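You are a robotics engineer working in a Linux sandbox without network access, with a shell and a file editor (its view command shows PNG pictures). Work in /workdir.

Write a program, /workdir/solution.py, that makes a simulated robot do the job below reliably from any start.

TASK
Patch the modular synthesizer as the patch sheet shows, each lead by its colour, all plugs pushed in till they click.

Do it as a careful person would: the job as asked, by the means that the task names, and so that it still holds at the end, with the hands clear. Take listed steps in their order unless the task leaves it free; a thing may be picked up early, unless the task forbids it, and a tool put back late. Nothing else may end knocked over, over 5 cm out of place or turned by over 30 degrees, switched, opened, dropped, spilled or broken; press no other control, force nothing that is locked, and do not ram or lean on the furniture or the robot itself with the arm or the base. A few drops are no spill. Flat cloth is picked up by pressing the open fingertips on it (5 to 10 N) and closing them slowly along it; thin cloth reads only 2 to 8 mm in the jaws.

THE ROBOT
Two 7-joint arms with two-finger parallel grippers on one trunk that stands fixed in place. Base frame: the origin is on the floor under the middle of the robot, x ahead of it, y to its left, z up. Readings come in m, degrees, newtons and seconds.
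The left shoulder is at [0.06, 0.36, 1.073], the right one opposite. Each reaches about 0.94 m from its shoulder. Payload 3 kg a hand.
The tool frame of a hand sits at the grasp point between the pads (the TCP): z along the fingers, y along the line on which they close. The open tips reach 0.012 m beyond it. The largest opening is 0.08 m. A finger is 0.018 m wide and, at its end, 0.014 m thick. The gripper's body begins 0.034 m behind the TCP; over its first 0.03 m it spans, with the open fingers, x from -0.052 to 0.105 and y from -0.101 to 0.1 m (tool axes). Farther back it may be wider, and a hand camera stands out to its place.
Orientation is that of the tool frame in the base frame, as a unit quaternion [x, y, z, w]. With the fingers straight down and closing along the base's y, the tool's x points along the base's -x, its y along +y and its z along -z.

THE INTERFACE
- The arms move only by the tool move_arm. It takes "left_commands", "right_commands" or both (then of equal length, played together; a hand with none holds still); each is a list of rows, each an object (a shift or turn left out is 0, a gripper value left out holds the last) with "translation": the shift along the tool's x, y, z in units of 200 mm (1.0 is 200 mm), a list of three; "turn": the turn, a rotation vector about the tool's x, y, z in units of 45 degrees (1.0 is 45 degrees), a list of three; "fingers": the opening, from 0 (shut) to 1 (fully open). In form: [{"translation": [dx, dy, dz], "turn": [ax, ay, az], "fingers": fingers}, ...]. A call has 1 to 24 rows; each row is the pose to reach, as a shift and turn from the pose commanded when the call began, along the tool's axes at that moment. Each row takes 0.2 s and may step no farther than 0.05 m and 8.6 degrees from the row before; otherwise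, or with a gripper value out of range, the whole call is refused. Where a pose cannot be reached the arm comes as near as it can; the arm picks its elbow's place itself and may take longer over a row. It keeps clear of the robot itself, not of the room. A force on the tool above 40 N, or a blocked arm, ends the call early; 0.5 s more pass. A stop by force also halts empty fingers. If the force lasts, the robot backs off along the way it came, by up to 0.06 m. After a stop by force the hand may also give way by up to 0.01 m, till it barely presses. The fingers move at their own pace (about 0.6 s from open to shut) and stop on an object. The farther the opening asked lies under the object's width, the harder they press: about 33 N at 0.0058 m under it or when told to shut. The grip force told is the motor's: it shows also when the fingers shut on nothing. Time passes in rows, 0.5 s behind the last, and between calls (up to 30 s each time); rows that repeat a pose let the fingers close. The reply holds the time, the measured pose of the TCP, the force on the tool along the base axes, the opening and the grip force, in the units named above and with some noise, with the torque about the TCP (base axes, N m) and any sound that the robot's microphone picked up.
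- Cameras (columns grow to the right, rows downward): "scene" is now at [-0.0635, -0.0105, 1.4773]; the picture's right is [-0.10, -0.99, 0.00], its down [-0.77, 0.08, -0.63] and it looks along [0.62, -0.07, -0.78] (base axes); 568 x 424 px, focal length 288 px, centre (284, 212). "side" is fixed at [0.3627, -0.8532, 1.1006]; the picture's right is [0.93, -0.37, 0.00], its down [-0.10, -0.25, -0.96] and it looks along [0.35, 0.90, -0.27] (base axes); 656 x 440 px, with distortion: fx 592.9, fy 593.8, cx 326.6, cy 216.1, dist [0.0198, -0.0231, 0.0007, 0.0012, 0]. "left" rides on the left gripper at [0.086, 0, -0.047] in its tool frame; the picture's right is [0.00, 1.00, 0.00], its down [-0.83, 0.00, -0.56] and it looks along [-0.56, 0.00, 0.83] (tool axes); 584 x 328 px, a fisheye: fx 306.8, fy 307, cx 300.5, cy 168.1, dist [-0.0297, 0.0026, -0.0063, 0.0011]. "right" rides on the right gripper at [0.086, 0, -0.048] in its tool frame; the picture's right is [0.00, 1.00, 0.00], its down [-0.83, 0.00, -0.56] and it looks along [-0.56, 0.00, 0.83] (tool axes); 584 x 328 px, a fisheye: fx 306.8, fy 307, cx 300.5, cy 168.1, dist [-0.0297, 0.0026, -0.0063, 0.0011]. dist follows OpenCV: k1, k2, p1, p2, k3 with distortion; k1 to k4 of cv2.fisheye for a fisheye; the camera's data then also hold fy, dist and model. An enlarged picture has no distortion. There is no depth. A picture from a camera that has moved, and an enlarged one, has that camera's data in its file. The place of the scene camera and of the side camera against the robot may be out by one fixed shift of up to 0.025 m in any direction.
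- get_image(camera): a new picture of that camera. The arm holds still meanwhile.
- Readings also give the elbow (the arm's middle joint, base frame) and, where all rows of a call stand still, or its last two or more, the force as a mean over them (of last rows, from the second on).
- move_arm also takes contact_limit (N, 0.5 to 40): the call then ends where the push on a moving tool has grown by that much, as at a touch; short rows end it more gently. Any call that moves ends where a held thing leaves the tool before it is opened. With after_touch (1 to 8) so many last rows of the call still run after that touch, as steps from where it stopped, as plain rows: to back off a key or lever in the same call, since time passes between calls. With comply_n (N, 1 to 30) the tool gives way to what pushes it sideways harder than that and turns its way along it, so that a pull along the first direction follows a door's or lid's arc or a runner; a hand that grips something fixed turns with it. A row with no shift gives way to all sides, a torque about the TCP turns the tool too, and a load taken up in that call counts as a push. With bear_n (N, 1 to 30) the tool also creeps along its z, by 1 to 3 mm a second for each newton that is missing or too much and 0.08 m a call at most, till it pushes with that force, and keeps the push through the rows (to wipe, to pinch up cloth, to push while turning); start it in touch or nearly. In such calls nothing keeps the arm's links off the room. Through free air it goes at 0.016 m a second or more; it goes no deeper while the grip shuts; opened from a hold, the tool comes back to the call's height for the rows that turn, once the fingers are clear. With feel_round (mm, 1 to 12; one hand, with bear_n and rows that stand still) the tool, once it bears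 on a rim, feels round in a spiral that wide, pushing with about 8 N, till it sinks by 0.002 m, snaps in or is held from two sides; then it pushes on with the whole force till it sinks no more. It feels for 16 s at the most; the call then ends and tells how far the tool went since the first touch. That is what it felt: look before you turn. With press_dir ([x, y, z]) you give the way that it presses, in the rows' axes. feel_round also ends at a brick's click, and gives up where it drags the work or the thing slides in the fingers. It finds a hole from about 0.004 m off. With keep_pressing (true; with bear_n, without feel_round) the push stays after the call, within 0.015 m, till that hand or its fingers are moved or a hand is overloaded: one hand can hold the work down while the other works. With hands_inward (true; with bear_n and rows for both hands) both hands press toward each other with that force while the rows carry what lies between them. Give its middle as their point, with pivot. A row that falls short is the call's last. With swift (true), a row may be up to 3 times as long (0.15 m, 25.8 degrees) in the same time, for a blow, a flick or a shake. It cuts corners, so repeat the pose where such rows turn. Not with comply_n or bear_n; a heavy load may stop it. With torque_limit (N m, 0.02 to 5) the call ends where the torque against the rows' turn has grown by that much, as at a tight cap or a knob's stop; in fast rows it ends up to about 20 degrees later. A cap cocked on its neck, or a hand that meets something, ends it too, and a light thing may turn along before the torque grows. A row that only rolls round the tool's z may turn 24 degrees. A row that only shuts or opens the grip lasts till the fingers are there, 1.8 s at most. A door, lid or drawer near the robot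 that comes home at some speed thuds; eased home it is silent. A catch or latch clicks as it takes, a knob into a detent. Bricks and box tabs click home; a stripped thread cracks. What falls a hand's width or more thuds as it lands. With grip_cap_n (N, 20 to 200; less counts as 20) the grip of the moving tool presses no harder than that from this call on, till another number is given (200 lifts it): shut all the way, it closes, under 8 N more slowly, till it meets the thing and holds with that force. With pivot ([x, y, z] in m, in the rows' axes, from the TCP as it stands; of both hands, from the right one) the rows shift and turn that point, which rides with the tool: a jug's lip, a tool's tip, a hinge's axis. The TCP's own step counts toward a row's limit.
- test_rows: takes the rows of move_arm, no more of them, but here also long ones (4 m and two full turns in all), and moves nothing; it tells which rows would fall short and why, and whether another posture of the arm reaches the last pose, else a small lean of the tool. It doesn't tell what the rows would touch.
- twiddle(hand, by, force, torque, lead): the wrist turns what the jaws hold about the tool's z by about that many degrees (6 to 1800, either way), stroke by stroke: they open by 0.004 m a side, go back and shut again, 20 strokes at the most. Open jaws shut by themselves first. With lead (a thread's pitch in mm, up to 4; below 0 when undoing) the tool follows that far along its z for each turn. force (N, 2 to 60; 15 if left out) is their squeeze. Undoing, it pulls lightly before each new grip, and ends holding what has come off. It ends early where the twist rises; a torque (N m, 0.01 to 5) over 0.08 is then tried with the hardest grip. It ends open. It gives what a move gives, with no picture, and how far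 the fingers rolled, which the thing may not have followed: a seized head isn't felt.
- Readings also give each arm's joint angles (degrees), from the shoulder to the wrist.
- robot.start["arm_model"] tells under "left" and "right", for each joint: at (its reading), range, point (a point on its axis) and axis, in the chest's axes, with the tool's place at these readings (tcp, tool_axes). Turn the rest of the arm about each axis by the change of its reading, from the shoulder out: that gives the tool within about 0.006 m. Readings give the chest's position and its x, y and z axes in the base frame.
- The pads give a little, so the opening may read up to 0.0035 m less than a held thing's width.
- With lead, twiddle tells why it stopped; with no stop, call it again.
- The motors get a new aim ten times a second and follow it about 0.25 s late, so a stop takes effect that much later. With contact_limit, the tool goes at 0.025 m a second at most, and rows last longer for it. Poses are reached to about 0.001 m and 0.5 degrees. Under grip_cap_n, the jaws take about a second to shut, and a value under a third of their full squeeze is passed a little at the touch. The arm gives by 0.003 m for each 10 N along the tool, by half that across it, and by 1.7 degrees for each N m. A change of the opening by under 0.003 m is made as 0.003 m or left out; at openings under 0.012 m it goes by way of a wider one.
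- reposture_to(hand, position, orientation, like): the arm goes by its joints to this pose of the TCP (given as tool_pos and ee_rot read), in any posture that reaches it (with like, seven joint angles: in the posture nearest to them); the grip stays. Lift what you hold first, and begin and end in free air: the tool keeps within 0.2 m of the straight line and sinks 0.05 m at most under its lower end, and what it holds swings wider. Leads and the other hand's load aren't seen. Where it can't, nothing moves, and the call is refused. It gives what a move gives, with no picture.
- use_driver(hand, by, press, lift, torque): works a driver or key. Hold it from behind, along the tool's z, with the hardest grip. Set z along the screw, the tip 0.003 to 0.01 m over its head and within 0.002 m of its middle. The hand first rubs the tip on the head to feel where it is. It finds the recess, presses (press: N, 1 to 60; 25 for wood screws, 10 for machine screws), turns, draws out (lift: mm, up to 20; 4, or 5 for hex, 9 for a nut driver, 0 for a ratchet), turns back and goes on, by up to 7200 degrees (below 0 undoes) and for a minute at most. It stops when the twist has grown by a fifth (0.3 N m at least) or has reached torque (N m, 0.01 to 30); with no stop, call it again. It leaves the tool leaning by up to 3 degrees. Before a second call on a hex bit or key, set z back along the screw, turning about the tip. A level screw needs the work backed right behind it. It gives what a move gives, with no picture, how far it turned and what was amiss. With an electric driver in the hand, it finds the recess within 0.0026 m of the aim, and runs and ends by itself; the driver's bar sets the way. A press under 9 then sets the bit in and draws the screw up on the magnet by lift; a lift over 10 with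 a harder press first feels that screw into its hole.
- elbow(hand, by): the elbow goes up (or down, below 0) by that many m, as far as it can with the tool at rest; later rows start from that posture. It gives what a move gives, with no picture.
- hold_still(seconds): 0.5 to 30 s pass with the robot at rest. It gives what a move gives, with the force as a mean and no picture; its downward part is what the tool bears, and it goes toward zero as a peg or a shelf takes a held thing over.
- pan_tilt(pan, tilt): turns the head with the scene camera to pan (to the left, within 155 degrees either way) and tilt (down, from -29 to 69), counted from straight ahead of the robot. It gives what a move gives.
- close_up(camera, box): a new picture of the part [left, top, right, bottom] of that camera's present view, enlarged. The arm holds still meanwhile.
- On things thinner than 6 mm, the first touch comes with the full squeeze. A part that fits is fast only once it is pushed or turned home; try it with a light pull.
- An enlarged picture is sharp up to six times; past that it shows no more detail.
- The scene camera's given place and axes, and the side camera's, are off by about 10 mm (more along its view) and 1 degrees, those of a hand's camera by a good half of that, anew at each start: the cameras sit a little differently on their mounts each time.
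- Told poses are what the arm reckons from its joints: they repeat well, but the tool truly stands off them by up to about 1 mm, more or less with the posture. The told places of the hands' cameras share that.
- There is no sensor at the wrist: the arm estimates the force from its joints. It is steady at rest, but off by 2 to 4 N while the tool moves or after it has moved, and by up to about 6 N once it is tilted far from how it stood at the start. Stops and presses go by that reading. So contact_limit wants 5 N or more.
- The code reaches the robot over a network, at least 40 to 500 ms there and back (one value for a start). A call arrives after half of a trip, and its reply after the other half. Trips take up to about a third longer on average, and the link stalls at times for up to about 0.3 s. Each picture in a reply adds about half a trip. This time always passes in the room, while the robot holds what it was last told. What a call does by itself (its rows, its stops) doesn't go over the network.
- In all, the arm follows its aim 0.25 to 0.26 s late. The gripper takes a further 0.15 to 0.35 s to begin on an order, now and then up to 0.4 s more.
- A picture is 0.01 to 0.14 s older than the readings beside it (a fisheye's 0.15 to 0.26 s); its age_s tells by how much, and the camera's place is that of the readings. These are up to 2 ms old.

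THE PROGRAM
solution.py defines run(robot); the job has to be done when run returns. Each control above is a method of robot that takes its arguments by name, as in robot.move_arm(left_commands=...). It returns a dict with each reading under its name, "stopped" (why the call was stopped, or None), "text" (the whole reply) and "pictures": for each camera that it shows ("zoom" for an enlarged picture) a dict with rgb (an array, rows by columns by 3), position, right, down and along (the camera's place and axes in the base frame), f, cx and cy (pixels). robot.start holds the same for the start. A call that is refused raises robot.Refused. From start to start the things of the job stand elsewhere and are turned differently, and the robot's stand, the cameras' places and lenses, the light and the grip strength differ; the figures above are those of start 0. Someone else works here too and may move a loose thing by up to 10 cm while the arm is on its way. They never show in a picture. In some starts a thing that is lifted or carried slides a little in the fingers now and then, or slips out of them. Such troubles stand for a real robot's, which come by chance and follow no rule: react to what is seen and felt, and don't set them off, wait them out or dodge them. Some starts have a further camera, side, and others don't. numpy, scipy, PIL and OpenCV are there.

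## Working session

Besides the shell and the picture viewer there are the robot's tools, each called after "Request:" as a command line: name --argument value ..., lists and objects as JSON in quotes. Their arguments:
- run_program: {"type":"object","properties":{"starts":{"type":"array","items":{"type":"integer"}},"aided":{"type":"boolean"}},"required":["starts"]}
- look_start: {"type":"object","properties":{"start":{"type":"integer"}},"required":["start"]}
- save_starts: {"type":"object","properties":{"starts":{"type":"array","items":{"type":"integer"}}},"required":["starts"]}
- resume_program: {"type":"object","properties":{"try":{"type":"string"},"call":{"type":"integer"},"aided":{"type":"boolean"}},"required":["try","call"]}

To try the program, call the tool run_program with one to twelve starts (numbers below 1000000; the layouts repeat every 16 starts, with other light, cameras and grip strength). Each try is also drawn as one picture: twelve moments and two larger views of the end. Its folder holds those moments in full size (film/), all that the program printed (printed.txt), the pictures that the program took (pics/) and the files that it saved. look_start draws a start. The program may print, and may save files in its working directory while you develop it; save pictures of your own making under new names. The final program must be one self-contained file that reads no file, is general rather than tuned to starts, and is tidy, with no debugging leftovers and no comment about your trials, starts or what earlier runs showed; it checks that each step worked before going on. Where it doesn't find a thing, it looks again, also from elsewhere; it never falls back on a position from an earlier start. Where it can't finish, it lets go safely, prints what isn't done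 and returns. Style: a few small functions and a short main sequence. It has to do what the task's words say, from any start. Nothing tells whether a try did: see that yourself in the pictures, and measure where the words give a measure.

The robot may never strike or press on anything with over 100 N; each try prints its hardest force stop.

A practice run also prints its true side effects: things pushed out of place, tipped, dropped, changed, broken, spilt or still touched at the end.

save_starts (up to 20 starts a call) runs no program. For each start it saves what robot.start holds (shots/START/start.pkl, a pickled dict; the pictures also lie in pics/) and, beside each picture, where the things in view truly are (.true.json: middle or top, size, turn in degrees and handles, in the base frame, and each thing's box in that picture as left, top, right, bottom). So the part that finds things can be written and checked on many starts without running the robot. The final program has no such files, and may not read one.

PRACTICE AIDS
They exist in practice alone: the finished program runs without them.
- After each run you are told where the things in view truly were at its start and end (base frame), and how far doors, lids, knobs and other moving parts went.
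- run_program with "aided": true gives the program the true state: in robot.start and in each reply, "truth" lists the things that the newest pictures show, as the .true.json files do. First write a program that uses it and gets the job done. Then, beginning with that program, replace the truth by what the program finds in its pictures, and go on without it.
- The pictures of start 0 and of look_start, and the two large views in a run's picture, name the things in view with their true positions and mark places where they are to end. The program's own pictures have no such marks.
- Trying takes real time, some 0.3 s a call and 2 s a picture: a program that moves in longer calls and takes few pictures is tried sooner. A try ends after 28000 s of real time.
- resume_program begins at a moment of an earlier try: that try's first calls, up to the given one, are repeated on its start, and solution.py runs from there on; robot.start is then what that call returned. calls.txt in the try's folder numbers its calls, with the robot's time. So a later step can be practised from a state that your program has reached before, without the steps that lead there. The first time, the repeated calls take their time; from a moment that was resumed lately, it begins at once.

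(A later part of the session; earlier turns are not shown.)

```bash
cd /workdir && cat p/c_job.py
```

```text
# ---------------------------------------------------------------- the bench

def box_points(low, high, spacing=0.012):
    axes = [np.linspace(a, b, int(np.ceil((b - a) / spacing)) + 1) for a, b in zip(low, high)]
    return np.stack(np.meshgrid(*axes), -1).reshape(-1, 3)


# Points that fill the hand, in the tool frame: fingers, palm, wrist, a box on its back, camera.
FINGERS = box_points([-0.009, -0.025, -0.035], [0.009, 0.025, 0.012])
HAND = np.vstack([box_points([-0.016, -0.1, -0.05], [0.016, 0.1, -0.036]),
                  box_points([-0.028, -0.103, -0.1], [0.028, 0.103, -0.055]),
                  box_points([-0.05, -0.05, -0.25], [0.05, 0.05, -0.11], 0.03),
                  box_points([-0.052, -0.016, -0.064], [-0.034, 0.016, -0.034]),
                  box_points([0.076, -0.014, -0.074], [0.108, 0.014, -0.04])])


class Bench:
    """What is known of the synthesizer, the sheet and the plugs that are in."""

    def __init__(self, robot):
        readings = dict(robot.start)
        self.hands = [Arm(robot, name, readings) for name in ('left', 'right')]
        self.panel = self.sheet = self.patch = None
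        self.seated = {}

    @property
    def level(self):
        return self.panel.origin[2] + CASE[0, 2]

    def other(self, hand):
        return self.hands[hand is self.hands[0]]

    def facing(self, yaw=0, tilt=0):
        """Tool angles, with the yaw counted from square to the panel."""
        return np.array([self.panel.heading + 90 + yaw, tilt, 0])

    def obstacles(self):
        """Boxes (pose, low corner, high corner): case, knobs, sheet and seated plugs."""
        boxes = [(self.panel, *CASE), (self.panel, [-0.01, 0.03, 0], [0.39, 0.05, 0.016]),
                 (self.sheet, [-0.005, 0, -0.03], [*(SHEET_SIZE + 0.005), 0.005])]
        return boxes + [(self.panel, JACKS[name] - [0.007, 0.007, 0], JACKS[name] + [0.007, 0.007, 0.045])
                        for name in self.seated]

    def clearance(self, points):
        """The least distance of the points from the obstacles (below 0 inside one)."""
        gaps = []
        for pose, low, high in self.obstacles():
            local = pose.local(points)
            beyond = np.maximum(low - local, local - high)
            gaps.append((np.linalg.norm(np.maximum(beyond, 0), axis=1) + np.minimum(beyond.max(1), 0)).min())
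        return min(gaps)

    def without_obstacles(self, view, image, first=0):
        """The image blacked out where the obstacles show."""
        image = image.copy()
        for pose, low, high in self.obstacles()[first:]:
            pixels = view.project(pose(box_points(low, high, 0.05)))
            cv2.fillConvexPoly(image, cv2.convexHull(np.int32(np.clip(pixels, -3000, 3000))), 0)
        return image

    def loose_plugs(self, view, colour):
        """Scores and rough poses of the plugs of a colour that lie on the bench or on the panel, best first."""
        tints = tint(view.rgb, colour)
        on_bench = spot_plugs(view, self.without_obstacles(view, tints),
                              self.panel.nudged([0, 0, CASE[0, 2] + PLUG_RADIUS]), [-0.45, -0.3], [0.83, 0.2])
        on_panel = spot_plugs(view, self.without_obstacles(view, tints, 2),
                              self.panel.nudged([0, 0, PLUG_RADIUS]), CASE[0, :2] + [0.012, 0], CASE[1, :2] - [0.012, 0])
        return sorted(on_bench + on_panel, key=lambda item: -item[0])

    def clutter(self, view, colours=COLOURS, plug=None):
        """Points on top of the leads that lie on the bench, but for one plug."""
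        tints = self.without_obstacles(view, np.max([tint(view.rgb, colour) for colour in colours], 0))
        if plug:
            half = PLUG_RADIUS + 0.014 * np.linalg.norm(view.pose.origin - plug.origin)
            own = view.project(plug(box_points([-0.04, -half, -0.006], [0.004, half, 0.006])))
            cv2.fillConvexPoly(tints, cv2.convexHull(np.int32(own)), 0)
        plane, low, step = self.panel.nudged([0, 0, CASE[0, 2] + 0.004]), np.array([-0.45, -0.3]), 0.0015
        mask = np.uint8(view.flatten(plane, low, [0.83, 0.2], step, tints) > 0.5)
        thick = cv2.morphologyEx(mask, cv2.MORPH_OPEN, np.ones((5, 5)))
        return plane(np.c_[low + step * np.c_[columns, rows], 0.007 * thick[rows, columns]])


def locate_panel(bench):
    """Looks from more and more places until the synthesizer shows."""
    for ahead, aside in ((0.55, 0.2), (0.48, 0.3), (0.6, 0.15)):
        found = []
        for hand in bench.hands:
            hand.move([ahead, aside * hand.side, 1.06], [0, 10, 0], opening=0, pause=1)
            hand.gains = hand.gains * white_balance(hand.look())
            found.append(find_panel(hand.look()))
        score, bench.panel = max(found, key=lambda item: item[0])
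        if score > 0.7:
            return
    raise Trouble('the synthesizer was not found')


def survey(bench):
    """Finds the synthesizer, calibrates both hand cameras on its jacks and reads the sheet."""
    locate_panel(bench)
    pictures, sheet_views = [], []
    for index, hand in enumerate(bench.hands):
        bench.other(hand).park()
        hand.move(bench.panel([0.19 - 0.08 * hand.side, -0.15, 0.2]), bench.facing(0, 35), pause=1)
        sheet_views.append(hand.look())
        middle = bench.panel([0.19 - 0.1 * hand.side, -0.018, 0])
        for yaw, tilt, distance in ((0, 28, 0.16), (-35, 5, 0.2), (20, 0, 0.17), (70, 25, 0.17)):
            hand.aim(middle, bench.facing(yaw * hand.side, tilt), distance)
            pictures.append((index, hand.zoom(middle, 125)))
    mounts, bench.panel, counts, errors = calibrate(pictures, bench.panel)
    log('calibration', mounts.ravel(), bench.panel.origin, bench.panel.heading, counts, np.percentile(np.abs(errors), [50, 90, 100]))
    if sorted(counts)[1] < 3 or np.percentile(np.abs(errors), 80) > 1:
        raise Trouble('the jacks did not show well enough')
    for hand, mount, view in zip(bench.hands, mounts, sheet_views):
        hand.mount = mount
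        if not bench.patch:
            bench.sheet, bench.patch = read_sheet(view.mounted(mount), bench.panel)
    if not bench.patch:
        raise Trouble('the patch sheet could not be read')


# ---------------------------------------------------------------- picking up

PICK_OPENING = 0.02


def grasps(bench, hand, plug, clutter):
    """Costs and poses (position, angles) in which the hand can take a lying plug, best first."""
    pitch = np.degrees(np.arcsin(plug.axes[2, 0]))
    yaw = (plug.heading * hand.side - 180 + 215) % 360 - 215
    clutter = clutter[np.linalg.norm(clutter - plug.origin, axis=1) < 0.05]
    found = []
    for (tilt, tilt_cost), roll, skew, along in product(((-15, 0), (-28, 1), (-2, 1.5), (-40, 3), (10, 4)), (0, -9, 9, -17, 17),
                                                        (0, -12, 12, -24, 24), (0.0125, 0.017, 0.008)):
        angles = np.array([(yaw + skew) * hand.side, tilt - np.clip(pitch, -15, 15), roll])
        axes, middle = frame(angles), plug([-along, 0, 0])
        position = middle - axes @ [0, 0, 0.0065]
        position[2] = max(bench.level + 0.001, middle[2] - PLUG_RADIUS) - (FINGERS * [1, 0.85, 1] @ axes.T)[:, 2].min()
        under = Pose(position, axes).local(clutter)
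        under = under[(np.abs(under[:, 0]) < 0.0105) & (np.abs(under[:, 1]) < 0.026)]
        lift = max(0, 0.0125 - np.sort(np.r_[under[:, 2], [1] * 4])[3])
        position = position - lift * axes[:, 2]
        body, shallow = Pose(position, axes)(HAND), max(0, (middle - position) @ axes[:, 2] - 0.009)
        room = min(bench.clearance(body), body[:, 2].min() - bench.level,
                   bench.clearance(Pose(position + 0.008 * UP, axes)(FINGERS)) + 0.003)
        cost = (tilt_cost + (roll / 7) ** 2 + (skew / 10) ** 2 + abs(along - 0.0125) * 400 + max(0, 0.012 - room) * 400
                + max(0, yaw + skew - 105) / 6 + max(0, -40 - yaw - skew) / 20 + lift * 500 + shallow * 1000 + 20 * (shallow > 0.004))
        if room > 0.003:
            found.append((cost, position, angles))
    return sorted(found, key=lambda item: item[0])


def search(bench, colour, hand, near):
    """Looks from above, first near a place (panel x), until plugs of the colour show."""
    for looker, x, y in [(hand, near, -0.16), (hand, 0.19 - 0.3 * hand.side, -0.12), (hand, 0.19, -0.2),
                         (bench.other(hand), 0.19 + 0.3 * hand.side, -0.12)]:
        bench.other(looker).park()
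        looker.move(bench.panel([x, y, 0.22]), bench.facing(0, 3), opening=0, pause=1)
        view = looker.look()
        dump('search', [view], colour, bench.panel, bench.sheet, dict(bench.seated))
        plugs = bench.loose_plugs(view, colour)
        log('search', colour, [(round(float(s), 2), bench.panel.local(p.origin).round(3).tolist(), round(p.heading)) for s, p in plugs[:4]])
        if plugs and plugs[0][0] > 0.72:
            return view, [plug for score, plug in plugs[:2] if score > max(0.72, plugs[0][0] - 0.15)]
    raise Trouble(f'no loose {colour} plug shows')


def choose_grasp(bench, hand, view, plugs):
    """The cheapest grasp of any of the plugs that is in the hand's reach."""
    options = [(cost + 0.5 * rank, plug, position, angles) for rank, plug in enumerate(plugs)
               for cost, position, angles in grasps(bench, hand, plug, bench.clutter(view, plug=plug))]
    for cost, plug, position, angles in sorted(options, key=lambda item: item[0])[:25]:
        if hand.reaches([(position + 0.12 * UP, angles), (position, angles)]):
            log('grasp', round(cost, 1), position, angles.round())
            return plug, position, angles
    raise Trouble('no way to take the plug')


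def measure_lying(views, colour, guess):
    """A lying plug's pose and the quality of the fit; its squarish barrel may lie on a corner."""
    def expected(plug):
        return [(plug([-0.012, 0, 0])[2] - guess([-0.012, 0, 0])[2]) / 0.006, plug.axes[2, 0] / 0.15, plug.axes[2, 1]]

    fits = [fit_plug(views, colour, guess.nudged([0, 0, 0], [roll, 0, 0]), expected) for roll in (0, 0.6)]
    return max(fits, key=lambda fit: fit[1])


def pick_up(bench, hand, colour, view, plugs):
    """Takes a plug by its barrel, pin toward the camera; gives its pose in the tool frame."""
    plug, position, angles = choose_grasp(bench, hand, view, plugs)
    views = []
    for height, aside in ((0.13, 0.04), (0.07, 0)):
        above = position + height * UP + aside * frame(angles)[:, 1] * np.sign(-frame(angles)[0, 1])
        if not hand.move(above, angles, opening=PICK_OPENING, pause=2):
            raise Trouble('the way to the plug is blocked')
        views.append(hand.zoom(plug([-0.01, 0, 0]), 75))
        if len(views) == 1:
            plug = next((seen for _, seen in bench.loose_plugs(views[0], colour)
                         if np.linalg.norm(seen.origin - plug.origin) < 0.03), plug)
        plug, quality = measure_lying(views, colour, plug)
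        show('pick', views[-1:], plug, quality, bench.panel.local(plug.origin), plug.heading, plug.axes[2])
    dump('pick', views, colour, bench.panel, bench.sheet, dict(bench.seated), plug)
    if quality < 0.35:
        raise Trouble('the plug is not where it was seen')
    _, position, angles = choose_grasp(bench, hand, views[1], [plug])
    hand.follow([(position + 0.07 * UP, angles), (position + 0.014 * UP, angles)], step=0.03, pause=1)
    if not hand.move(position, step=0.004, contact_limit=8):
        hand.move(hand.position + 0.0015 * UP)
    log('short by', hand.tool.origin[2] - position[2])
    if hand.tool.origin[2] - position[2] > 0.0065:
        raise Trouble('the fingers landed on something')
    hand.grip(0)
    check_hold(hand)
    pin = hand.tool.axes.T @ plug.axes[:, 0]
    return in_fingers(hand.tool.local(plug.origin), np.degrees(np.arctan2(pin[0], pin[2])))


# ---------------------------------------------------------------- regripping

PLUG_LEAN, PLUG_SHOULDER = 25, np.array([0.0096, 0, 0.0193])


def in_fingers(shoulder, lean):
    """A plug's pose in the tool frame, its pin leaning from the fingers toward the camera."""
    return Pose([shoulder[0], 0, shoulder[2]], Rotation.from_euler('y', lean - 90, degrees=True).as_matrix())


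def lean_of(held):
    return np.degrees(np.arctan2(held.axes[0, 0], held.axes[2, 0]))


def check_hold(hand):
    if not 0.008 < hand.width < 0.0128:
        raise Trouble('the plug is not in the fingers')


def clear_of_fingers(points, eye):
    """Which points (tool frame) the fingers do not hide from an eye."""
    rays = points + np.linspace(0, 0.3, 12)[:, None, None] * (eye - points)
    return ~np.any((np.abs(rays[..., 0]) < 0.01) & (np.abs(rays[..., 1]) < 0.021) & (rays[..., 2] < 0.013), 0)


def fit_held(views, colour, held, width, pin_shows=True):
    """One view only follows a shift across its line of sight; two give the whole pose."""
    sight = unit(held.origin - views[0].pose.origin)
    leeway = 1 if len(views) == 1 else 6

    def expected(plug):
        shift = plug.origin - held.origin
        thickness = np.ptp(plug(PLUG_PARTS[0][:24])[:, 1])
        return np.r_[shift / 0.004, shift @ sight / 0.0005 / leeway, plug([-0.014, 0, 0])[1] / 0.001, plug.axes[1, 0] / 0.03,
                     (lean_of(plug) - lean_of(held)) / 1.5 / leeway, (thickness - 0.0007 - width) / 0.0003]

    def shows(points, eye):
        return clear_of_fingers(points, eye) & (pin_shows | (np.linalg.norm(held.local(points)[:, 1:], axis=1) > 0.003))

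    rolls = (0, -0.45, 0.45) if len(views) > 1 else (0,)
    fits = [fit_plug(views, colour, held.nudged([0, 0, 0], [roll, 0, 0]), expected, shows) for roll in rolls]
    return max(fits, key=lambda fit: fit[1])


def measure_held(hand, colour, held, helper=None, pin_shows=True):
    """The held plug's pose in the tool frame, as this hand's camera and the helper's show it."""
    tool, views = hand.tool, []
    for looker, half in ((hand, 50), (helper, 40))[:2 if helper else 1]:
        view = looker.zoom(tool(held([0.002, 0, 0])), half)
        views.append(View(view.rgb, Pose(tool.local(view.pose.origin), tool.axes.T @ view.pose.axes), view.data))
    plug, quality = fit_held(views, colour, held, hand.width, pin_shows)
    dump('held', views, colour, held, hand.width, plug)
    show('held', views, plug, quality, plug.origin * 1000, lean_of(plug), plug([PIN, 0, 0]) * 1000, hand.width, plug.out * 1000)
    return plug


def carry(hand, stops, step=0.03):
    if not hand.follow(stops, step=step, pause=2):
        raise Trouble('the plug did not get there')
    check_hold(hand)


def regrip(bench, hand, colour, held, station, via):
    """Lets the other hand hold the pin while this one takes the barrel along its fingers."""
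    helper, rise = bench.other(hand), 15
    angles = bench.facing(90 * hand.side, lean_of(held) - 90 - rise)
    carry(hand, [*via, (station - frame(angles) @ held.origin, angles)])
    peek(bench, 'station')
    sideways = bench.facing(90 * hand.side, 90)
    inward = frame(sideways)[:, 2]
    vantage = station - 0.12 * inward + bench.panel.axes @ [0, -0.1, 0.035]
    waiting = np.r_[vantage[:2], max(vantage[2], bench.level + 0.25)]
    helper.reposture(waiting, sideways, SIDEWAYS_JOINTS)
    helper.move(vantage, opening=0.022, pause=1)
    held = measure_held(hand, colour, held, helper)
    helper.move(station - 0.06 * inward, pause=1)
    plug = Pose(hand.tool(held.origin), hand.tool.axes @ held.axes)
    helper.move(plug([0.009, 0, 0]) - 0.007 * inward, step=0.02)
    if not 0.001 < helper.grip(0) < 0.005:
        raise Trouble('the other hand missed the pin')
    hand.grip(0.022)
    angles = hand.angles + [0, PLUG_LEAN - lean_of(held), 0]
    hand.move(plug.origin - frame(angles) @ PLUG_SHOULDER, angles, pivot=np.array([0, 0, 0.006]), pause=1)
    hand.grip(0)
    peek(bench, 'regrip')
    check_hold(hand)
    helper.grip(0.022)
    helper.follow([(station - 0.06 * inward, None), (vantage, None)], pause=2)
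    plug = Pose(hand.tool.local(plug.origin), hand.tool.axes.T @ plug.axes)
    held = measure_held(hand, colour, plug, helper)
    helper.park()
    return held


# ---------------------------------------------------------------- plugging in

def upright(bench, held, tip):
    """The tool pose that holds the plug upright with its tip at a place (panel frame)."""
    angles = bench.facing(0, lean_of(held))
    return bench.panel(tip) - frame(angles) @ held([PIN, 0, 0]), angles


def sight_jack(bench, hand, name):
    """The jack's place (panel frame) as this hand's camera sees it and its neighbours from close by."""
    view = hand.zoom(bench.panel(JACKS[name]), 110)
    spotted = spot_jacks(view, bench.panel, 0.004, [jack for jack in JACKS if jack not in bench.seated])
    shift = least_squares(lambda x: np.r_[jack_errors(view, bench.panel.nudged(x), spotted).ravel(), x / [0.01, 0.01, 0.003]],
                          np.zeros(3), x_scale=0.001, loss='cauchy', f_scale=0.2).x
    log('jack', name, name in spotted, len(spotted), shift * 1000)
    return JACKS[name] + shift


def find_hole(bench, hand, colour, held, jack):
    """Pokes round the jack till the pin sinks; gives the tool's place for the tip at the hole's mouth."""
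    bias = np.median(hand.misses, 0) if hand.misses else np.zeros(3)
    for across, back in ((0, 0), (0, -1.5), (0, 1.5), (0, -3), (1.3, -0.7), (-1.3, -0.7), (1.3, 0.9), (-1.3, 0.9), (0, 3)):
        held = measure_held(hand, colour, held)
        mouth, angles = upright(bench, held, jack + bias + np.array([across, back, 0]) / 1000)
        hand.move(mouth + 0.003 * UP, angles, step=0.02, pause=1)
        for push, least in ((0.005, 0.0012), (0.009, 0.0042)):
            hand.move(mouth - push * UP, step=0.003, pressing=True)
            tip = bench.panel.local(hand.tool(held([PIN, 0, 0]))) - jack
            log('poke', across, back, tip * 1000, hand.force)
            if -tip[2] < least:
                break
        else:
            hand.misses.append(tip * [1, 1, 0])
            return held, np.r_[hand.tool.origin[:2], mouth[2]]
        hand.move(mouth + 0.012 * UP, pause=1)
        check_hold(hand)
    raise Trouble('the hole was not found')


def push_home(bench, hand, colour, held, jack, mouth):
    """Pushes till the plug has clicked and shows seated; if it jams, lets it align itself in the hole."""
    slant = -0.15 * unit((mouth - [0.06, 0.36 * hand.side, 0]) * [1, 1, 0]) - UP  # the arm gives up and outward
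    clicked = False
    for beyond in (0.012, 0.013, 0.015, 0.017):
        hand.follow([(mouth - 0.01 * UP, None), (mouth - 0.01 * UP + beyond * slant, None)], step=0.003, pressing=True)
        clicked |= 'snap' in hand.reply['text']
        log('push', clicked, bench.panel.axes.T @ (hand.tool.origin - mouth) * 1000, hand.force)
        hand.move(hand.tool.origin - 0.0005 * UP, pressing=True, pause=1)
        shoulder = hand.tool(measure_held(hand, colour, held, pin_shows=False).origin)
        gap = (bench.panel.local(shoulder) - jack)[2]
        log('gap', round(gap * 1000, 1), hand.force)
        if clicked and gap < 0.0012:
            return
        hand.grip(0.016)
        hand.move(hand.position + (shoulder - hand.tool(held.origin))[2] * UP)
        hand.grip(0)
        mouth = np.r_[hand.tool.origin[:2], mouth[2]]
    hand.move(mouth + 0.02 * UP, step=0.005)
    raise Trouble('the plug did not click')


def free_spot(bench, clutter, x):
    """The place (panel x) in front of the synthesizer, near `x`, where least lies about."""
    points = bench.panel.local(clutter)
    weights = np.where(points[:, 2] > CASE[0, 2] + 0.008, 4, 1)

    def cost(spot):
        return weights @ np.exp(-np.sum(((points[:, :2] - [spot, -0.155]) / [0.032, 0.04]) ** 2, 1)) + abs(spot - x) * 400

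    return min(x + np.arange(-0.09, 0.091, 0.01), key=cost)


def plug_in(bench, colour, name, anchor):
    """Brings a loose plug of the colour to the jack; `anchor` is the jack that has its other end."""
    jack = JACKS[name]
    hand = bench.hands[int(bench.panel(jack)[1] < 0)] if anchor else bench.hands[int(jack[0] > 0.2)]
    view, plugs = search(bench, colour, hand, JACKS[anchor][0] if anchor else 0.19 - 0.22 * hand.side)
    held = pick_up(bench, hand, colour, view, plugs)
    if anchor:
        station = [JACKS[anchor][0] + 0.03 * hand.side, -0.15, 0.12]
        via = [hand.position + 0.1 * UP]
        tips = [jack + [0, -0.05, 0.12], jack + [0, 0.05, 0.12], jack + [0, 0.045, 0.05]]
    else:
        spot = free_spot(bench, bench.clutter(view, set(COLOURS) - {colour}), jack[0])
        log('spot', spot - jack[0])
        station = [np.clip(jack[0], 0.09, 0.29), -0.19, 0.28]
        via = [hand.position + 0.15 * UP, bench.panel([bench.panel.local(hand.position)[0], -0.17, 0.28])]
        spot += 0.35 * (spot - jack[0])
        tips = [[spot, -0.25, 0.27], [spot, -0.25, 0.19], jack + [0, -0.06, 0.1]]
    held = regrip(bench, hand, colour, held, bench.panel(station), [(place, None) for place in via])
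    turning = (hand.position - 0.02 * frame(hand.angles)[:, 2], bench.facing(60 * hand.side, -10))
    stops = [turning] + [upright(bench, held, tip) for tip in tips + [jack + [0, 0, 0.04]]]
    carry(hand, stops[:2], 0.02)
    peek(bench, 'hang')
    carry(hand, stops[2:3], 0.02)
    peek(bench, 'low')
    carry(hand, stops[3:], 0.02)
    peek(bench, 'hover')
    jack = sight_jack(bench, hand, name)
    held, mouth = find_hole(bench, hand, colour, held, jack)
    push_home(bench, hand, colour, held, jack, mouth)
    bench.seated[name] = colour
    hand.grip(0.018)
    hand.follow([(hand.position - 0.04 * frame(hand.angles)[:, 2], None),
                 (hand.position + bench.panel.axes @ [0, -0.03, 0.1], None)], step=0.02)


def let_go(bench, near):
    """Lays down what a hand holds in front of the synthesizer and takes both hands away."""
    holders = sorted((hand for hand in bench.hands if 0.001 < hand.width < 0.016), key=lambda hand: hand.width)
    for hand in bench.hands:
        if hand not in holders[-1:]:
            hand.grip(0.022)
            hand.move(hand.position - 0.06 * frame(hand.angles)[:, 2])
            hand.park()
    for hand in holders[-1:]:
        if hand.position[2] > bench.level + 0.03:
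            spot = bench.panel([near, -0.16, CASE[0, 2] + 0.04])
            hand.follow([(hand.position + 0.04 * UP, None), (spot + 0.14 * UP, bench.facing(0, -15)), (spot, None)], step=0.02)
        hand.grip(0.022)
        hand.park()


def run(robot):
    bench = Bench(robot)
    survey(bench)
    order = sorted(bench.patch, key=lambda colour: (-sum(JACKS[name][1] for name in bench.patch[colour]),
                                                    abs(JACKS[bench.patch[colour][0]][0] - JACKS[bench.patch[colour][1]][0])))
    log(order)
    for colour in order[:LIMIT]:
        first, second = sorted(bench.patch[colour], key=lambda name: -abs(JACKS[name][0] - 0.17))
        for name, anchor in ((first, None), (second, first)):
            for attempt in range(3):
                try:
                    log('=====', colour, name, attempt, bench.hands[0].robot.hold_still(seconds=0.5)['time'])
                    plug_in(bench, colour, name, anchor)
                    break
                except Trouble as trouble:
                    log('TROUBLE', trouble)
                    peek(bench, 'trouble', True)
                    let_go(bench, JACKS[first][0])
            else:
                print('gave up', colour, name, len(bench.seated))
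                snapshot(bench)
                return
        snapshot(bench)
    for hand in bench.hands:
        hand.park()
    print('seated', len(bench.seated))
```

```bash
cd /workdir && cat p/a_vis.py p/a_wplug.py p/dbg.py; cat mk.sh x.py tr.sh lg.sh dm.py last.py; ls runs | tail -20
```

```text
def white_balance(view):
    """Gains that make the bench, the largest bright and nearly colourless thing, grey."""
    _, saturation, value = cv2.split(cv2.cvtColor(view.rgb, cv2.COLOR_RGB2HSV))
    bench = np.median(view.rgb[(saturation < 0.2) & (value > 0.3)], 0)
    return bench.mean() / bench


def tint(rgb, colour):
    """For each pixel, from 0 to 1, how surely it has a lead's colour."""
    hue, saturation, value = cv2.split(cv2.cvtColor(rgb, cv2.COLOR_RGB2HSV))
    middle, tolerance, full, darkest = COLOURS[colour]
    off = np.abs((hue - middle + 180) % 360 - 180)
    margins = [(tolerance - off) / 4, (saturation / full - 0.5) / 0.3, (value - darkest) / 0.06]
    return np.clip(np.min(margins, 0) + 0.5, 0, 1).astype(np.float32)


def spot_jacks(view, panel, reach, names=JACKS):
    """Pixels of the empty jacks that show within `reach` of where they should be."""
    step, half = 0.00015, 0.003
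    radius = np.hypot(*np.meshgrid(*[np.arange(-half, half + step / 2, step)] * 2))
    template = np.interp(radius, [0.0019, 0.0026, 0.0028, 0.0034], [0, 1, 1, 0.45])
    found = {}
    for name in names:
        if view.sees(panel(JACKS[name]), 20):
            low = JACKS[name][:2] - reach - half
            score, place = best_match(grey(view.flatten(panel, low, low + 2 * (reach + half), step)), template)
            if score > 0.7:
                found[name] = view.project(panel([*(low + half + place * step), 0]))
    return found


def jack_errors(view, panel, spotted):
    """How far, in mm across the line of sight, the spotted jacks are from their places."""
    places = panel(np.reshape([JACKS[name] for name in spotted], (-1, 3)))
    scale = 1000 * view.pose.local(places)[:, 2:] / view.data['f']
    return (view.project(places) - np.reshape(list(spotted.values()), (-1, 2))) * scale


def calibrate(pictures, panel):
    """Each camera's mount and the panel's pose, from enlarged pictures of the jacks."""
    def unpack(x):
        return x[:12].reshape(2, 6), panel.nudged(x[12:15], [0, 0, x[15]])

    def errors(x):
        mounts, pose = unpack(x)
        return np.concatenate([jack_errors(view.mounted(mounts[hand]), pose, spotted).ravel()
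                               for hand, view, spotted in seen] + [0.1 * x[:12] / np.repeat([0.005, 0.01] * 2, 3)])

    x = np.zeros(16)
    for reach, slack in ((0.016, 3), (0.005, 1), (0.002, 0.3)):
        mounts, pose = unpack(x)
        seen = [(hand, view, spot_jacks(view.mounted(mounts[hand]), pose, reach)) for hand, view in pictures]
        fit = least_squares(errors, x, x_scale=0.01, loss='cauchy', f_scale=slack)
        x = fit.x
    return (*unpack(x), [len(spotted) for _, _, spotted in seen], fit.fun)


def read_sheet(view, panel):
    """The sheet's pose and, for each colour, the two jacks that its diagram marks (or None)."""
    step, low, high = 0.0015, np.array([-0.15, 0.1]), np.array([0.5, 0.27])
    corner = np.min(list(DIAGRAM.values()), 0) - 0.012
    template = np.zeros(np.int32((np.max(list(DIAGRAM.values()), 0) + 0.012 - corner) / step)[::-1], np.float32)
    for place in DIAGRAM.values():
        cv2.circle(template, np.rint((place - corner) / step).astype(int).tolist(), 4, 1, -1)
    tints = {colour: tint(view.rgb, colour) for colour in COLOURS}
    coloured, found = np.max(list(tints.values()), 0), []
    for distance in np.arange(0.06, 0.2, 0.012):
        for turn in np.radians(np.arange(-16, 17, 2)):
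            plane = panel.nudged([0.19, distance, CASE[0, 2]], [0, 0, turn]).nudged([-0.19, 0, 0], [np.pi / 3, 0, 0])
            dots = cv2.morphologyEx(view.flatten(plane, low, high, step, coloured), cv2.MORPH_OPEN, np.ones((3, 3)))
            score, place = best_match(dots, template - template.mean(), cv2.TM_CCORR)
            found.append((score, plane.nudged([*(low + place * step - corner), 0])))
    sheet = max(found, key=lambda item: item[0])[1]
    patch = {}
    for name, place in DIAGRAM.items():
        share = {colour: view.flatten(sheet, place - 0.003, place + 0.003, 0.001, tints[colour]).mean()
                 for colour in COLOURS}
        if max(share.values()) > 0.4:
            patch.setdefault(max(share, key=share.get), []).append(name)
    complete = len(patch) == len(COLOURS) and all(len(ends) == 2 for ends in patch.values())
    return sheet, patch if complete else None


def ring(x, radius, squareness=2.0):
    turn = np.linspace(0, 2 * np.pi, 24, endpoint=False)
    round_ = np.stack([np.cos(turn), np.sin(turn)], 1)
    return np.c_[np.full(24, x), radius * round_ / np.linalg.norm(round_, squareness, 1, True)]


# Corners of the plug's convex parts: barrel, strain relief and pin.
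PLUG_PARTS = [np.vstack([ring(0, PLUG_RADIUS, 3.5), ring(-BARREL, PLUG_RADIUS, 3.5)]),
              np.vstack([ring(-BARREL, 0.0036), ring(-BARREL - RELIEF, 0.0025)]),
              np.vstack([ring(0, 0.00175), ring(PIN - 0.002, 0.00175), ring(PIN, 0.001)])]


def spot_plugs(view, tints, plane, low, high):
    """Scores and rough poses of plug-shaped patches of colour that lie on a level plane."""
    step, headings = 0.0012, np.arange(0, 360, 10)
    flat = view.flatten(plane, low, high, step, tints)
    left, top, width, height = cv2.boundingRect(cv2.erode(np.uint8(flat > 0.5), np.ones((4, 4))))
    if width == 0:
        return []
    flat = np.pad(flat, 45)[top:top + height + 90, left:left + width + 90]
    x, y = np.meshgrid(*[np.arange(-40, 41) * step] * 2)
    scores = []
    for heading in np.radians(headings):
        along, across = x * np.cos(heading) + y * np.sin(heading), np.abs(y * np.cos(heading) - x * np.sin(heading))
        zones = [(0.9, (np.abs(along) < 0.011) & (across < 0.0048)),
                 (0.25, (np.abs(along + 0.024) < 0.011) & (across < 0.002)),
                 (-0.8, (np.abs(along) < 0.02) & (np.abs(across - 0.0105) < 0.002)),
                 (-0.3, (np.abs(along - 0.021) < 0.005) & (across < 0.005))]
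        scores.append(cv2.filter2D(flat, -1, np.float32(sum(gain * zone / zone.sum() for gain, zone in zones))))
    best, found = np.max(scores, 0), []
    while best.max() > 0.55 and len(found) < 4:
        row, column = np.unravel_index(best.argmax(), best.shape)
        heading = headings[np.argmax([score[row, column] for score in scores])]
        middle = plane([*(low + step * (np.array([column + left, row + top]) - 45)), 0])
        found.append((best.max(), Pose.level(middle, plane.heading + heading).nudged([BARREL / 2, 0, 0])))
        rear = np.array([column, row]) - 22 * np.array([np.cos(np.radians(heading)), np.sin(np.radians(heading))])
        cv2.line(best, (int(column), int(row)), rear.astype(int).tolist(), 0, 14)
        cv2.circle(best, (int(column), int(row)), 10, 0, -1)
    return found


def outline(view, plug, spacing):
    """Points of the plug on its outline, their outward directions in the picture, and their parts."""
    hulls, found = [], []
    for corners in PLUG_PARTS:
        pixels = view.project(plug(corners))
        order = cv2.convexHull(np.float32(pixels), returnPoints=False)[:, 0]
        sides = np.roll(pixels[order], -1, 0) - pixels[order]
        lengths = np.linalg.norm(sides, axis=1) + 1e-9
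        hulls.append((corners[order], pixels[order], sides[:, ::-1] * [1, -1] / lengths[:, None], lengths))
    for part, (corners, _, normals, lengths) in enumerate(hulls):
        place = np.interp(np.arange(0, lengths.sum(), spacing), np.r_[0, np.cumsum(lengths)], range(len(lengths) + 1))
        side, share = place.astype(int), place[:, None] % 1
        points = corners[side] * (1 - share) + np.roll(corners, -1, 0)[side] * share
        pixels = view.project(plug(points))
        outside = np.all([((pixels[:, None] - rim) * outward).sum(2).max(1) > 1.5
                          for other, (_, rim, outward, _) in enumerate(hulls) if other != part], 0)
        found.append((points[outside], normals[side][outside], np.full(outside.sum(), part)))
    return [np.concatenate(items) for items in zip(*found)]


def find_edges(view, tints, pixels, normals, coloured, reach):
    """How far along each normal the plug's edge lies, and how clearly it shows (0 to 1)."""
    steps, gap = np.arange(-reach - 3, reach + 3.1, 0.25), 12
    lines = pixels[:, None] + normals[:, None] * steps[:, None]
    rgb, inside = cv2.GaussianBlur(sample(view.rgb, lines), (13, 1), 3), sample(tints, lines)
    contrast = np.linalg.norm(np.gradient(rgb, axis=1), axis=2)[:, gap:-gap] * 4
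    before, after = inside[:, :-2 * gap], inside[:, 2 * gap:]
    fitting = np.where(coloured[:, None], before - after > 0.35, before < 0.5)
    evidence = contrast * fitting * (1 - 0.6 * (steps[gap:-gap] / reach) ** 2)
    in_view = np.all((pixels > 4) & (pixels < np.array(view.rgb.shape[1::-1]) - 5), 1)
    return steps[gap + evidence.argmax(1)], np.clip(evidence.max(1) / 0.03, 0, 1) * in_view


def fit_plug(views, colour, plug, expected, shows=lambda points, eye: 1):
    """The pose that fits the plug's outline to the views, and the least share of an outline that fits.

    `expected(pose)` gives the errors of what is known beforehand, in standard deviations, and
    `shows(points, eye)` tells which points are not hidden. A second view may be a little out.
    """
    tints, out = [tint(view.rgb, colour) for view in views], np.zeros(2)
    for reach in (0.005, 0.003, 0.002, 0.0013, 0.0008, 0.0005):
        measured = []
        for index, (view, image) in enumerate(zip(views, tints)):
            scale = view.data['f'] / view.pose.local(plug.origin)[2]
            points, normals, parts = outline(view, plug, 0.0004 * scale)
            pixels = view.project(plug(points)) + index * out * scale
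            offsets, clear = find_edges(view, image, pixels, normals, parts < 2, max(2, reach * scale))
            matters = np.array([1, 0.6, 0.7 if reach < 0.002 else 0])[parts] * np.where(points[:, 0] > PIN - 0.001, 2, 1)
            measured.append((view, points, normals, (pixels * normals).sum(1) + offsets, scale, clear,
                             matters * shows(plug(points), view.pose.origin)))

        def gaps(pose, shift):
            return [((view.project(pose(points)) * normals).sum(1) - edge) / scale + index * normals @ shift
                    for index, (view, points, normals, edge, scale, _, _) in enumerate(measured)]

        def errors(x):
            pose, slack = plug.nudged(x[:3], x[3:6]), reach / 3
            soft = [np.arcsinh(gap / slack) / (1 + (gap / slack) ** 2) ** 0.125 * clear * matters * 12 * reach ** 0.45
                    for gap, (*_, clear, matters) in zip(gaps(pose, x[6:]), measured)]
            return np.concatenate([*soft, expected(pose), x[6:] / 0.0005])

        x = least_squares(errors, np.r_[np.zeros(6), out], x_scale=np.repeat([0.001, 0.05, 0.001], [3, 3, 2]), max_nfev=8).x
        plug, out = plug.nudged(x[:3], x[3:6]), x[6:]
    plug.out = out
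    return plug, min(np.average(np.exp(-(gap / 0.0003) ** 2) * (clear > 0.3), weights=matters + 1e-6)
                     for gap, (*_, clear, matters) in zip(gaps(plug, out), measured))


_log=open('log.txt','w')
def log(*a):
    print(*a,file=_log,flush=True)
def _brief(r, n):
    extra=[l for l in r['text'].split('\n') if not l.startswith(('left_','right_','chest','head','time','left joints','right joints'))]
    return '%s t=%.1f at %s F %s w %s q %s el %s %s'%(n,r['time'],r[n+'_tool_pos'],r[n+'_contact_force'],r[n+'_width'],np.round(r[n+'_joint angles']).astype(int).tolist(),np.round(r[n+'_elbow'],2).tolist(),extra or '')
_follow=Arm.follow
def _f(self,*a,**k):
    ok=_follow(self,*a,**k); log('   ','ok ' if ok else 'BAD',_brief(self.reply,self.name),np.round(self.angles).tolist()); return ok
Arm.follow=_f
np.set_printoptions(precision=4,suppress=True,linewidth=200)
LIMIT=7
PEEK=()
_count=[0]
def _save(kind,im):
    _count[0]+=1
    cv2.imwrite('d%03d_%s.jpg'%(_count[0],kind),np.uint8(np.clip(im,0,1)*255)[...,::-1])
def overlay(views,plug):
    ims=[]
    for i,view in enumerate(views):
        im=view.rgb.copy(); pts,n,parts=outline(view,plug,7)
        for q in view.project(plug(pts))+i*plug.out*view.data['f']/view.pose.local(plug.origin)[2]:
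            cv2.circle(im,(int(round(q[0]*16)),int(round(q[1]*16))),14,(0,1,1),-1,cv2.LINE_8,4)
        ims.append(cv2.resize(im,(480,480),interpolation=cv2.INTER_AREA))
    return np.hstack(ims)
def dump(kind,views,*rest):
    import pickle
    plain=lambda o:(o.origin,o.axes) if isinstance(o,Pose) else o
    pickle.dump(([(np.uint8(np.clip(v.rgb,0,1)*255),plain(v.pose),{k:x for k,x in v.data.items() if k!='rgb'}) for v in views],[plain(r) for r in rest]),open('k%03d_%s.pkl'%(_count[0]+1,kind),'wb'))
def show(kind,views,plug,*info):
    _save(kind+'2'*(len(views)>1),overlay(views,plug))
    log('show',_count[0],kind,*[np.round(i,4 if np.ndim(i)==0 and i<0.02 else 3 if np.max(np.abs(i))<2 else 1) for i in info])
def _scene(bench,kind,centre,hw,hh):
    r=bench.hands[0].robot
    v=View.of(r.start['pictures']['scene']); q=v.project(bench.panel(centre)); s=v.data['f']/288
    box=[max(0,int(q[0]-hw*s)),max(0,int(q[1]-hh*s)),int(q[0]+hw*s),int(q[1]+hh*s)]
    _save(kind,r.close_up(camera='scene',box=box)['pictures']['zoom']['rgb']/255); log('scene',_count[0],kind)
def peek(bench,kind,force=False):
    if force or kind in PEEK:
        _scene(bench,kind,[0.19,-0.1,0.06],130,90)
def snapshot(bench):
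    for h in bench.hands: h.park()
    _scene(bench,'snap',[0.19,-0.06,0],115,65)
cd /workdir; cat p/a_base.py p/a_vis.py p/a_wplug.py p/b_arm.py p/c_job.py p/dbg.py "$@" > solution.py; python3 -m py_compile solution.py; date
LIMIT=7
# troubles and oddities only
for r in "$@"; do echo "######## $r"; python3 - runs/$r/log.txt <<'PY'
import sys,re
L=open(sys.argv[1]).read().split('\n'); blocks=[]
for l in L:
    if l.startswith('====='): blocks.append([l])
    elif blocks: blocks[-1].append(l)
for b in blocks:
    n=lambda k:sum(l.startswith(k) for l in b)
    tr=[l for l in b if l.startswith('TROUBLE')]; bad=[l for l in b if l.startswith('    BAD')]
    sc=[l.split()[1] for l in b if l.startswith('scene') and 'trouble' in l]
    gaps=[l.split()[1] for l in b if l.startswith('gap')]
    jk=[l for l in b if l.startswith('jack') and 'False' in l]
    gr=[l.split()[1] for l in b if l.startswith('grasp')]
    if tr or bad or n('poke')>2 or n('push')>1 or n('search')>1 or jk or n('note'):
        print(b[0][6:],'| search',n('search'),'grasp',*gr,'poke',n('poke'),'push',n('push'),'gap',*gaps,'bad',len(bad),'hidden'*len(jk),*[l for l in b if l.startswith('note')],*[t[8:].upper() for t in tr],*sc)
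print(len(blocks),'attempts')
PY
done
# condensed log
for r in "$@"; do echo "######## $r"; grep -v '^    ok\|^scene\|^show.*pick\|^\[\|^search\|^grasp\|^short\|^spot\|^calib\|^seated' runs/$r/log.txt | cut -c1-150 | awk '!(/^show/ && prev ~ /^poke/) {print} {prev=$0}'; done
import sys, glob, cv2, numpy as np, os
# usage: dm.py run cols cell pattern...   (montage of files in a run folder)
run, cols, cell = sys.argv[1], int(sys.argv[2]), int(sys.argv[3])
files=[]
for p in sys.argv[4:]:
    files+=sorted(glob.glob(f'runs/{run}/{p}'))
ims=[]
for f in files:
    im=cv2.imread(f); s=cell/max(im.shape[:2]); im=cv2.resize(im,None,fx=s,fy=s,interpolation=cv2.INTER_AREA if s<1 else cv2.INTER_CUBIC)
    cv2.putText(im,'/'.join(f.split('/')[1:]).replace('pics/','').replace('_start','s')[:-4],(3,14),0,0.45,(0,0,0),3); cv2.putText(im,'/'.join(f.split('/')[1:]).replace('pics/','').replace('_start','s')[:-4],(3,14),0,0.45,(255,255,255),1)
    ims.append(im)
rows=[]
for i in range(0,len(ims),cols):
    r=ims[i:i+cols]; h=max(x.shape[0] for x in r)
    row=np.zeros((h,cell*cols,3),np.uint8)
    for j,x in enumerate(r): row[:x.shape[0],j*cell:j*cell+x.shape[1]]=x[:,:cell]
    rows.append(row)
cv2.imwrite('v/m.png',np.vstack(rows)); print(len(ims))
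import sys,glob,subprocess,cv2,numpy as np
# last snapshot of each run
ims=[]
for r in sys.argv[2:]:
  for d in sorted(glob.glob('runs/'+r),key=lambda s:int(s.split('start')[1])):
    f=sorted(glob.glob(d+'/d*_snap.jpg'))
    if not f: continue
    im=cv2.imread(f[-1]); c=1600//int(sys.argv[1]); im=cv2.resize(im,(c,int(c*0.565)),interpolation=cv2.INTER_AREA)
    cv2.putText(im,d[5:],(3,14),0,0.5,(0,255,0),1); ims.append(im)
n=int(sys.argv[1])
while len(ims)%n: ims.append(ims[0]*0)
cv2.imwrite('v/m.png',np.vstack([np.hstack(ims[i:i+n]) for i in range(0,len(ims),n)]))
010_start0
010_start12
010_start2
010_start4
010_start5
010_start9
011_start0
011_start3
011_start5
012_start0
013_start0
013_start3
013_start5
014_start0
014_start3
014_start5
015_start1
015_start2
015_start4
015_start6
```

```bash
cd /workdir && sh tr.sh 015_start1 015_start2 015_start4 015_start6 | cut -c1-220
```

```text
######## 015_start1
pink MAIN IN 0 48.6 | search 1 grasp 0.5 1.5 poke 2 push 4 gap 4.5 4.0 3.9 -2.2 bad 0 hidden THE PLUG DID NOT CLICK 10
pink MAIN IN 1 174.9 | search 1 grasp 7.0 6.5 poke 3 push 1 gap -0.2 bad 0 
pink VCA OUT 0 257.1 | search 1 grasp 11.0 6.0 poke 2 push 2 gap 5.7 -0.5 bad 0 
purple VCA CV 0 840.7 | search 1 grasp 1.5 1.5 poke 2 push 4 gap 4.4 1.9 1.9 -2.7 bad 0 hidden
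purple ENV OUT 0 948.8 | search 1 grasp 0.5 0.0 poke 2 push 2 gap 5.8 -1.1 bad 0 
green KEYS GATE 0 1120.4 | search 1 grasp 0.5 0.0 poke 2 push 2 gap 4.0 -1.0 bad 0 
blue LFO TRIANGLE 0 1216.2 | search 1 grasp 0.5 3.1 poke 2 push 4 gap 4.0 3.2 2.0 2.1 bad 0  THE PLUG DID NOT CLICK 105
16 attempts
######## 015_start2
pink MAIN IN 0 37.1 | search 1 grasp 1.8 3.0 poke 4 push 1 gap -0.8 bad 0 
orange FILTER OUT 0 516.3 | search 1 grasp 0.5 0.0 poke 2 push 3 gap 2.3 2.5 -1.9 bad 0 
purple VCA CV 0 601.4 | search 1 grasp poke 0 push 0 gap bad 0  NO WAY TO TAKE THE PLUG 57
purple VCA CV 1 616.4 | search 1 grasp poke 0 push 0 gap bad 0  NO WAY TO TAKE THE PLUG 58
purple VCA CV 2 630.5 | search 1 grasp poke 0 push 0 gap bad 0  NO WAY TO TAKE THE PLUG 59
11 attempts
######## 015_start4
pink MAIN IN 0 47.8 | search 1 grasp 0.5 2.4 poke 2 push 2 gap 3.5 -1.1 bad 0 
pink VCA OUT 0 133.0 | search 1 grasp 3.2 0.0 poke 3 push 1 gap -0.4 bad 0 
yellow VCO PITCH 0 215.7 | search 1 grasp 0.5 1.4 poke 2 push 2 gap 4.8 -0.5 bad 0 hidden
yellow KEYS PITCH 0 299.7 | search 1 grasp 0.5 0.0 poke 2 push 2 gap 2.9 -1.5 bad 0 
red VCO RAMP 0 390.8 | search 1 grasp 0.5 2.3 poke 2 push 2 gap 4.4 -0.4 bad 0 
red FILTER IN 0 476.6 | search 1 grasp 0.5 0.0 poke 4 push 1 gap -0.9 bad 0 
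orange FILTER OUT 0 644.0 | search 1 grasp 2.0 0.2 poke 2 push 2 gap 3.2 -1.4 bad 0 
purple VCA CV 0 732.2 | search 1 grasp 0.5 2.1 poke 2 push 2 gap 4.3 -1.7 bad 0 
blue LFO TRIANGLE 0 1056.0 | search 1 grasp 0.5 0.9 poke 2 push 4 gap 6.0 3.2 1.7 -0.8 bad 0 
blue FILTER CV 0 1156.1 | search 1 grasp 0.5 poke 0 push 0 gap bad 3  THE WAY TO THE PLUG IS BLOCKED 96
blue FILTER CV 1 1180.7 | search 1 grasp 0.5 poke 0 push 0 gap bad 3  THE WAY TO THE PLUG IS BLOCKED 97
blue FILTER CV 2 1201.7 | search 1 grasp 0.5 poke 0 push 0 gap bad 3  THE WAY TO THE PLUG IS BLOCKED 98
16 attempts
######## 015_start6
pink MAIN IN 0 43.6 | search 1 grasp 2.4 2.4 poke 3 push 1 gap 0.2 bad 0 
yellow VCO PITCH 0 196.6 | search 1 grasp 0.8 2.3 poke 6 push 1 gap -1.5 bad 0 
red VCO RAMP 0 359.2 | search 1 grasp 2.0 5.2 poke 2 push 1 gap -1.5 bad 0 hidden
purple ENV OUT 0 732.0 | search 1 grasp 0.5 0.0 poke 2 push 4 gap 4.0 2.0 2.3 2.3 bad 0  THE PLUG DID NOT CLICK 71
purple ENV OUT 1 843.7 | search 1 grasp 7.2 7.3 poke 2 push 4 gap 4.3 3.1 2.5 1.7 bad 0  THE PLUG DID NOT CLICK 81
purple ENV OUT 2 957.8 | search 1 grasp 20.1 poke 0 push 0 gap bad 0  THE PLUG IS NOT WHERE IT WAS SEEN 84
12 attempts
```

```bash
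cd /workdir && grep -v '^    ok' runs/015_start1/log.txt | sed -n 1,75p | cut -c1-200
```

```text
calibration [ 0.004  -0.0012  0.0034 -0.0039  0.0127 -0.0043 -0.0017 -0.0023 -0.0042  0.0002  0.0137 -0.0016] [0.7837 0.2205 0.7943] -93.35990783894184 [6, 9, 7, 8, 5, 9, 6, 7] [0.0867 0.197  0.3633]
['pink', 'yellow', 'red', 'orange', 'purple', 'green', 'blue']
===== pink MAIN IN 0 48.6
search pink [(0.98, [0.453, 0.09, -0.048], 77), (0.91, [0.46, 0.133, -0.048], 77), (0.82, [0.587, 0.115, -0.048], -93), (0.81, [0.51, 0.082, -0.048], -93)]
grasp 0.5 [ 0.8434 -0.2504  0.7552] [-103.  -15.    0.]
show 1 pick 0.844 [ 0.454  0.089 -0.05 ] 78.3 [0.009 0.023 1.   ]
show 2 pick 0.82 [ 0.454  0.089 -0.05 ] 77.7 [-0.024  0.006  1.   ]
grasp 1.5 [ 0.8429 -0.2502  0.7534] [-102.   -1.    0.]
short by 1.8054393120525702e-05
spot -0.08999999999999997
show 3 held 0.763 [13.5  0.5  7.3] 89.2 [27.5  0.3  7.5] 0.0099 [-0.198  0.184]
show 4 held 0.768 [10.   0.1 19.3] 24.1 [15.7 -0.  32.1] 0.0102 [-0.116  0.076]
jack MAIN IN False 2 [ 0.4573 -0.2926 -0.4435]
show 5 held 0.962 [10.3 -0.8 19.7] 23.5 [15.8 -0.8 32.5] 0.0102 [0. 0.]
poke 0 0 [-0.0321 -0.4598 -3.3619] [-1.  -0.2  3.3]
poke 0 0 [-0.0734 -0.0625 -6.9623] [-0.3 -0.2  3.7]
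push False [ 0.3171 -0.2819 -9.0663] [-1.9 -2.2 20.9]
show 6 held 0.849 [10.5 -0.7 19.9] 23.6 [16.1 -0.7 32.7] 0.0102 [0. 0.]
gap 4.5 [0.6 0.6 0.8]
push False [  0.1115  -0.1938 -13.0663] [ 0.7 -0.9 14.6]
show 7 held 0.754 [ 9.6 -0.9 18.7] 23.5 [15.2 -1.  31.6] 0.0104 [0. 0.]
gap 4.0 [-0.1 -0.5  3.2]
push False [ -0.4757  -0.4286 -12.6663] [ 0.  -0.6 18.5]
show 8 held 0.83 [ 9.6 -0.8 18.8] 23.6 [15.2 -0.9 31.6] 0.0106 [0. 0.]
gap 3.9 [-0.3 -1.   3.4]
push False [ -0.1762  -0.411  -14.6663] [ 2.6 -2.3 18.1]
show 9 held 0.449 [11.7 -0.7 21.2] 23.4 [17.3 -0.7 34.1] 0.0107 [0. 0.]
gap -2.2 [ 3.4 -0.5  2.3]
TROUBLE the plug did not click
scene 10 trouble
===== pink MAIN IN 1 174.9
search pink [(1.15, [0.283, -0.133, -0.048], 97), (1.09, [0.336, -0.164, -0.048], 97), (1.0, [0.393, -0.158, -0.048], -83), (0.79, [0.271, -0.135, -0.048], 97)]
grasp 7.0 [ 0.6349 -0.0674  0.7568] [-83.  -2.  -9.]
show 11 pick 0.854 [ 0.284 -0.134 -0.047] 100.8 [0.052 0.69  0.722]
show 12 pick 0.799 [ 0.284 -0.134 -0.046] 100.3 [0.053 0.707 0.705]
grasp 6.5 [ 0.6342 -0.0677  0.7576] [-80.  -5.  -9.]
short by 0.0005912771545822926
spot -0.08999999999999997
show 13 held 0.802 [11.8  0.3 11.1] 85.6 [25.8  0.6 12.2] 0.011 [ 0.193 -0.024]
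show 14 held 0.835 [ 9.5  0.8 18.7] 23.9 [15.1  0.8 31.6] 0.0117 [0.129 0.087]
jack MAIN IN True 3 [ 0.28   -0.1969 -0.1835]
show 15 held 0.973 [ 9.6 -0.5 19. ] 22.9 [15.1 -0.4 31.9] 0.0117 [0. 0.]
poke 0 0 [-0.1322  0.4118 -1.0553] [-1.4 -0.2  5.7]
show 16 held 0.911 [ 9.8 -0.9 19. ] 23.2 [15.3 -0.7 31.9] 0.0117 [0. 0.]
poke 0 -1.5 [ 0.0802 -0.8553 -3.3371] [3.5 0.  3.2]
poke 0 -1.5 [ 0.1684 -0.6498 -7.0371] [4.6 0.3 2.7]
push True [ -0.1645  -0.6107 -14.0326] [ 1.8  0.1 13.2]
show 17 held 0.982 [ 9.9 -0.9 19.1] 23.4 [15.5 -0.9 32. ] 0.0115 [0. 0.]
gap -0.2 [4.4 1.4 2.7]
===== pink VCA OUT 0 257.1
search pink [(1.14, [0.316, -0.125, -0.048], 117), (0.9, [0.358, 0.022, 0.005], -93), (0.78, [0.37, 0.028, 0.005], -83), (0.77, [0.301, 0.015, 0.005], 97)]
grasp 11.0 [ 0.6472 -0.1034  0.7568] [-75.  -2.  -9.]
show 18 pick 0.747 [ 0.318 -0.126 -0.043] 113.0 [-0.068  0.572  0.818]
show 19 pick 0.762 [ 0.318 -0.126 -0.044] 110.4 [-0.3    0.625  0.721]
grasp 6.0 [ 0.6438 -0.1005  0.7638] [-70.   0.   0.]
short by 0.0008192434134794979
show 20 held 0.771 [10.9 -0.4 17.1] 74.4 [24.4 -0.6 20.9] 0.011 [ 0.123 -0.094]
show 21 held 0.824 [ 9.2  0.6 18.7] 23.5 [14.8  0.4 31.6] 0.0118 [-0.005  0.117]
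jack VCA OUT True 4 [ 0.3697  0.0215 -0.224 ]
show 22 held 0.88 [ 9.4 -0.6 18.9] 22.7 [14.8 -0.7 31.8] 0.0118 [0. 0.]
poke 0 0 [-0.255  -0.1243 -3.3466] [0.3 0.6 1.8]
poke 0 0 [-0.2387 -0.1225 -6.8463] [2.1 0.7 2. ]
push False [-0.1115  0.1938 -8.1418] [-3.6 -3.2 22.5]
show 23 held 0.925 [ 9.7 -0.8 19. ] 23.0 [15.1 -0.9 31.9] 0.0117 [0. 0.]
gap 5.7 [1.2 0.6 0.4]
push True [  0.0059  -0.0998 -15.2418] [-0.2 -2.  10.8]
show 24 held 0.536 [ 9.  -0.5 18.3] 22.7 [14.4 -0.5 31.2] 0.0118 [0. 0.]
gap -0.5 [ 0.7 -0.2  2.1]
scene 25 snap
===== yellow VCO PITCH 0 346.5
search yellow [(1.13, [0.014, -0.152, -0.048], -113), (1.12, [-0.002, -0.193, -0.048], -113), (0.72, [0.01, -0.196, -0.048], -113), (0.66, [0.026, -0.155, -0.048], -113)]
grasp 1.0 [0.5972 0.2467 0.7552] [ 67. -15.   0.]
show 26 pick 0.923 [-0.002 -0.192 -0.05 ] -113.0627 [ 0.059 -0.092  0.994]
show 27 pick 0.897 [-0.002 -0.192 -0.051] -112.4614 [ 0.017 -0.077  0.997]
grasp 2.9 [0.5967 0.2459 0.7537] [68. -3.  0.]
```

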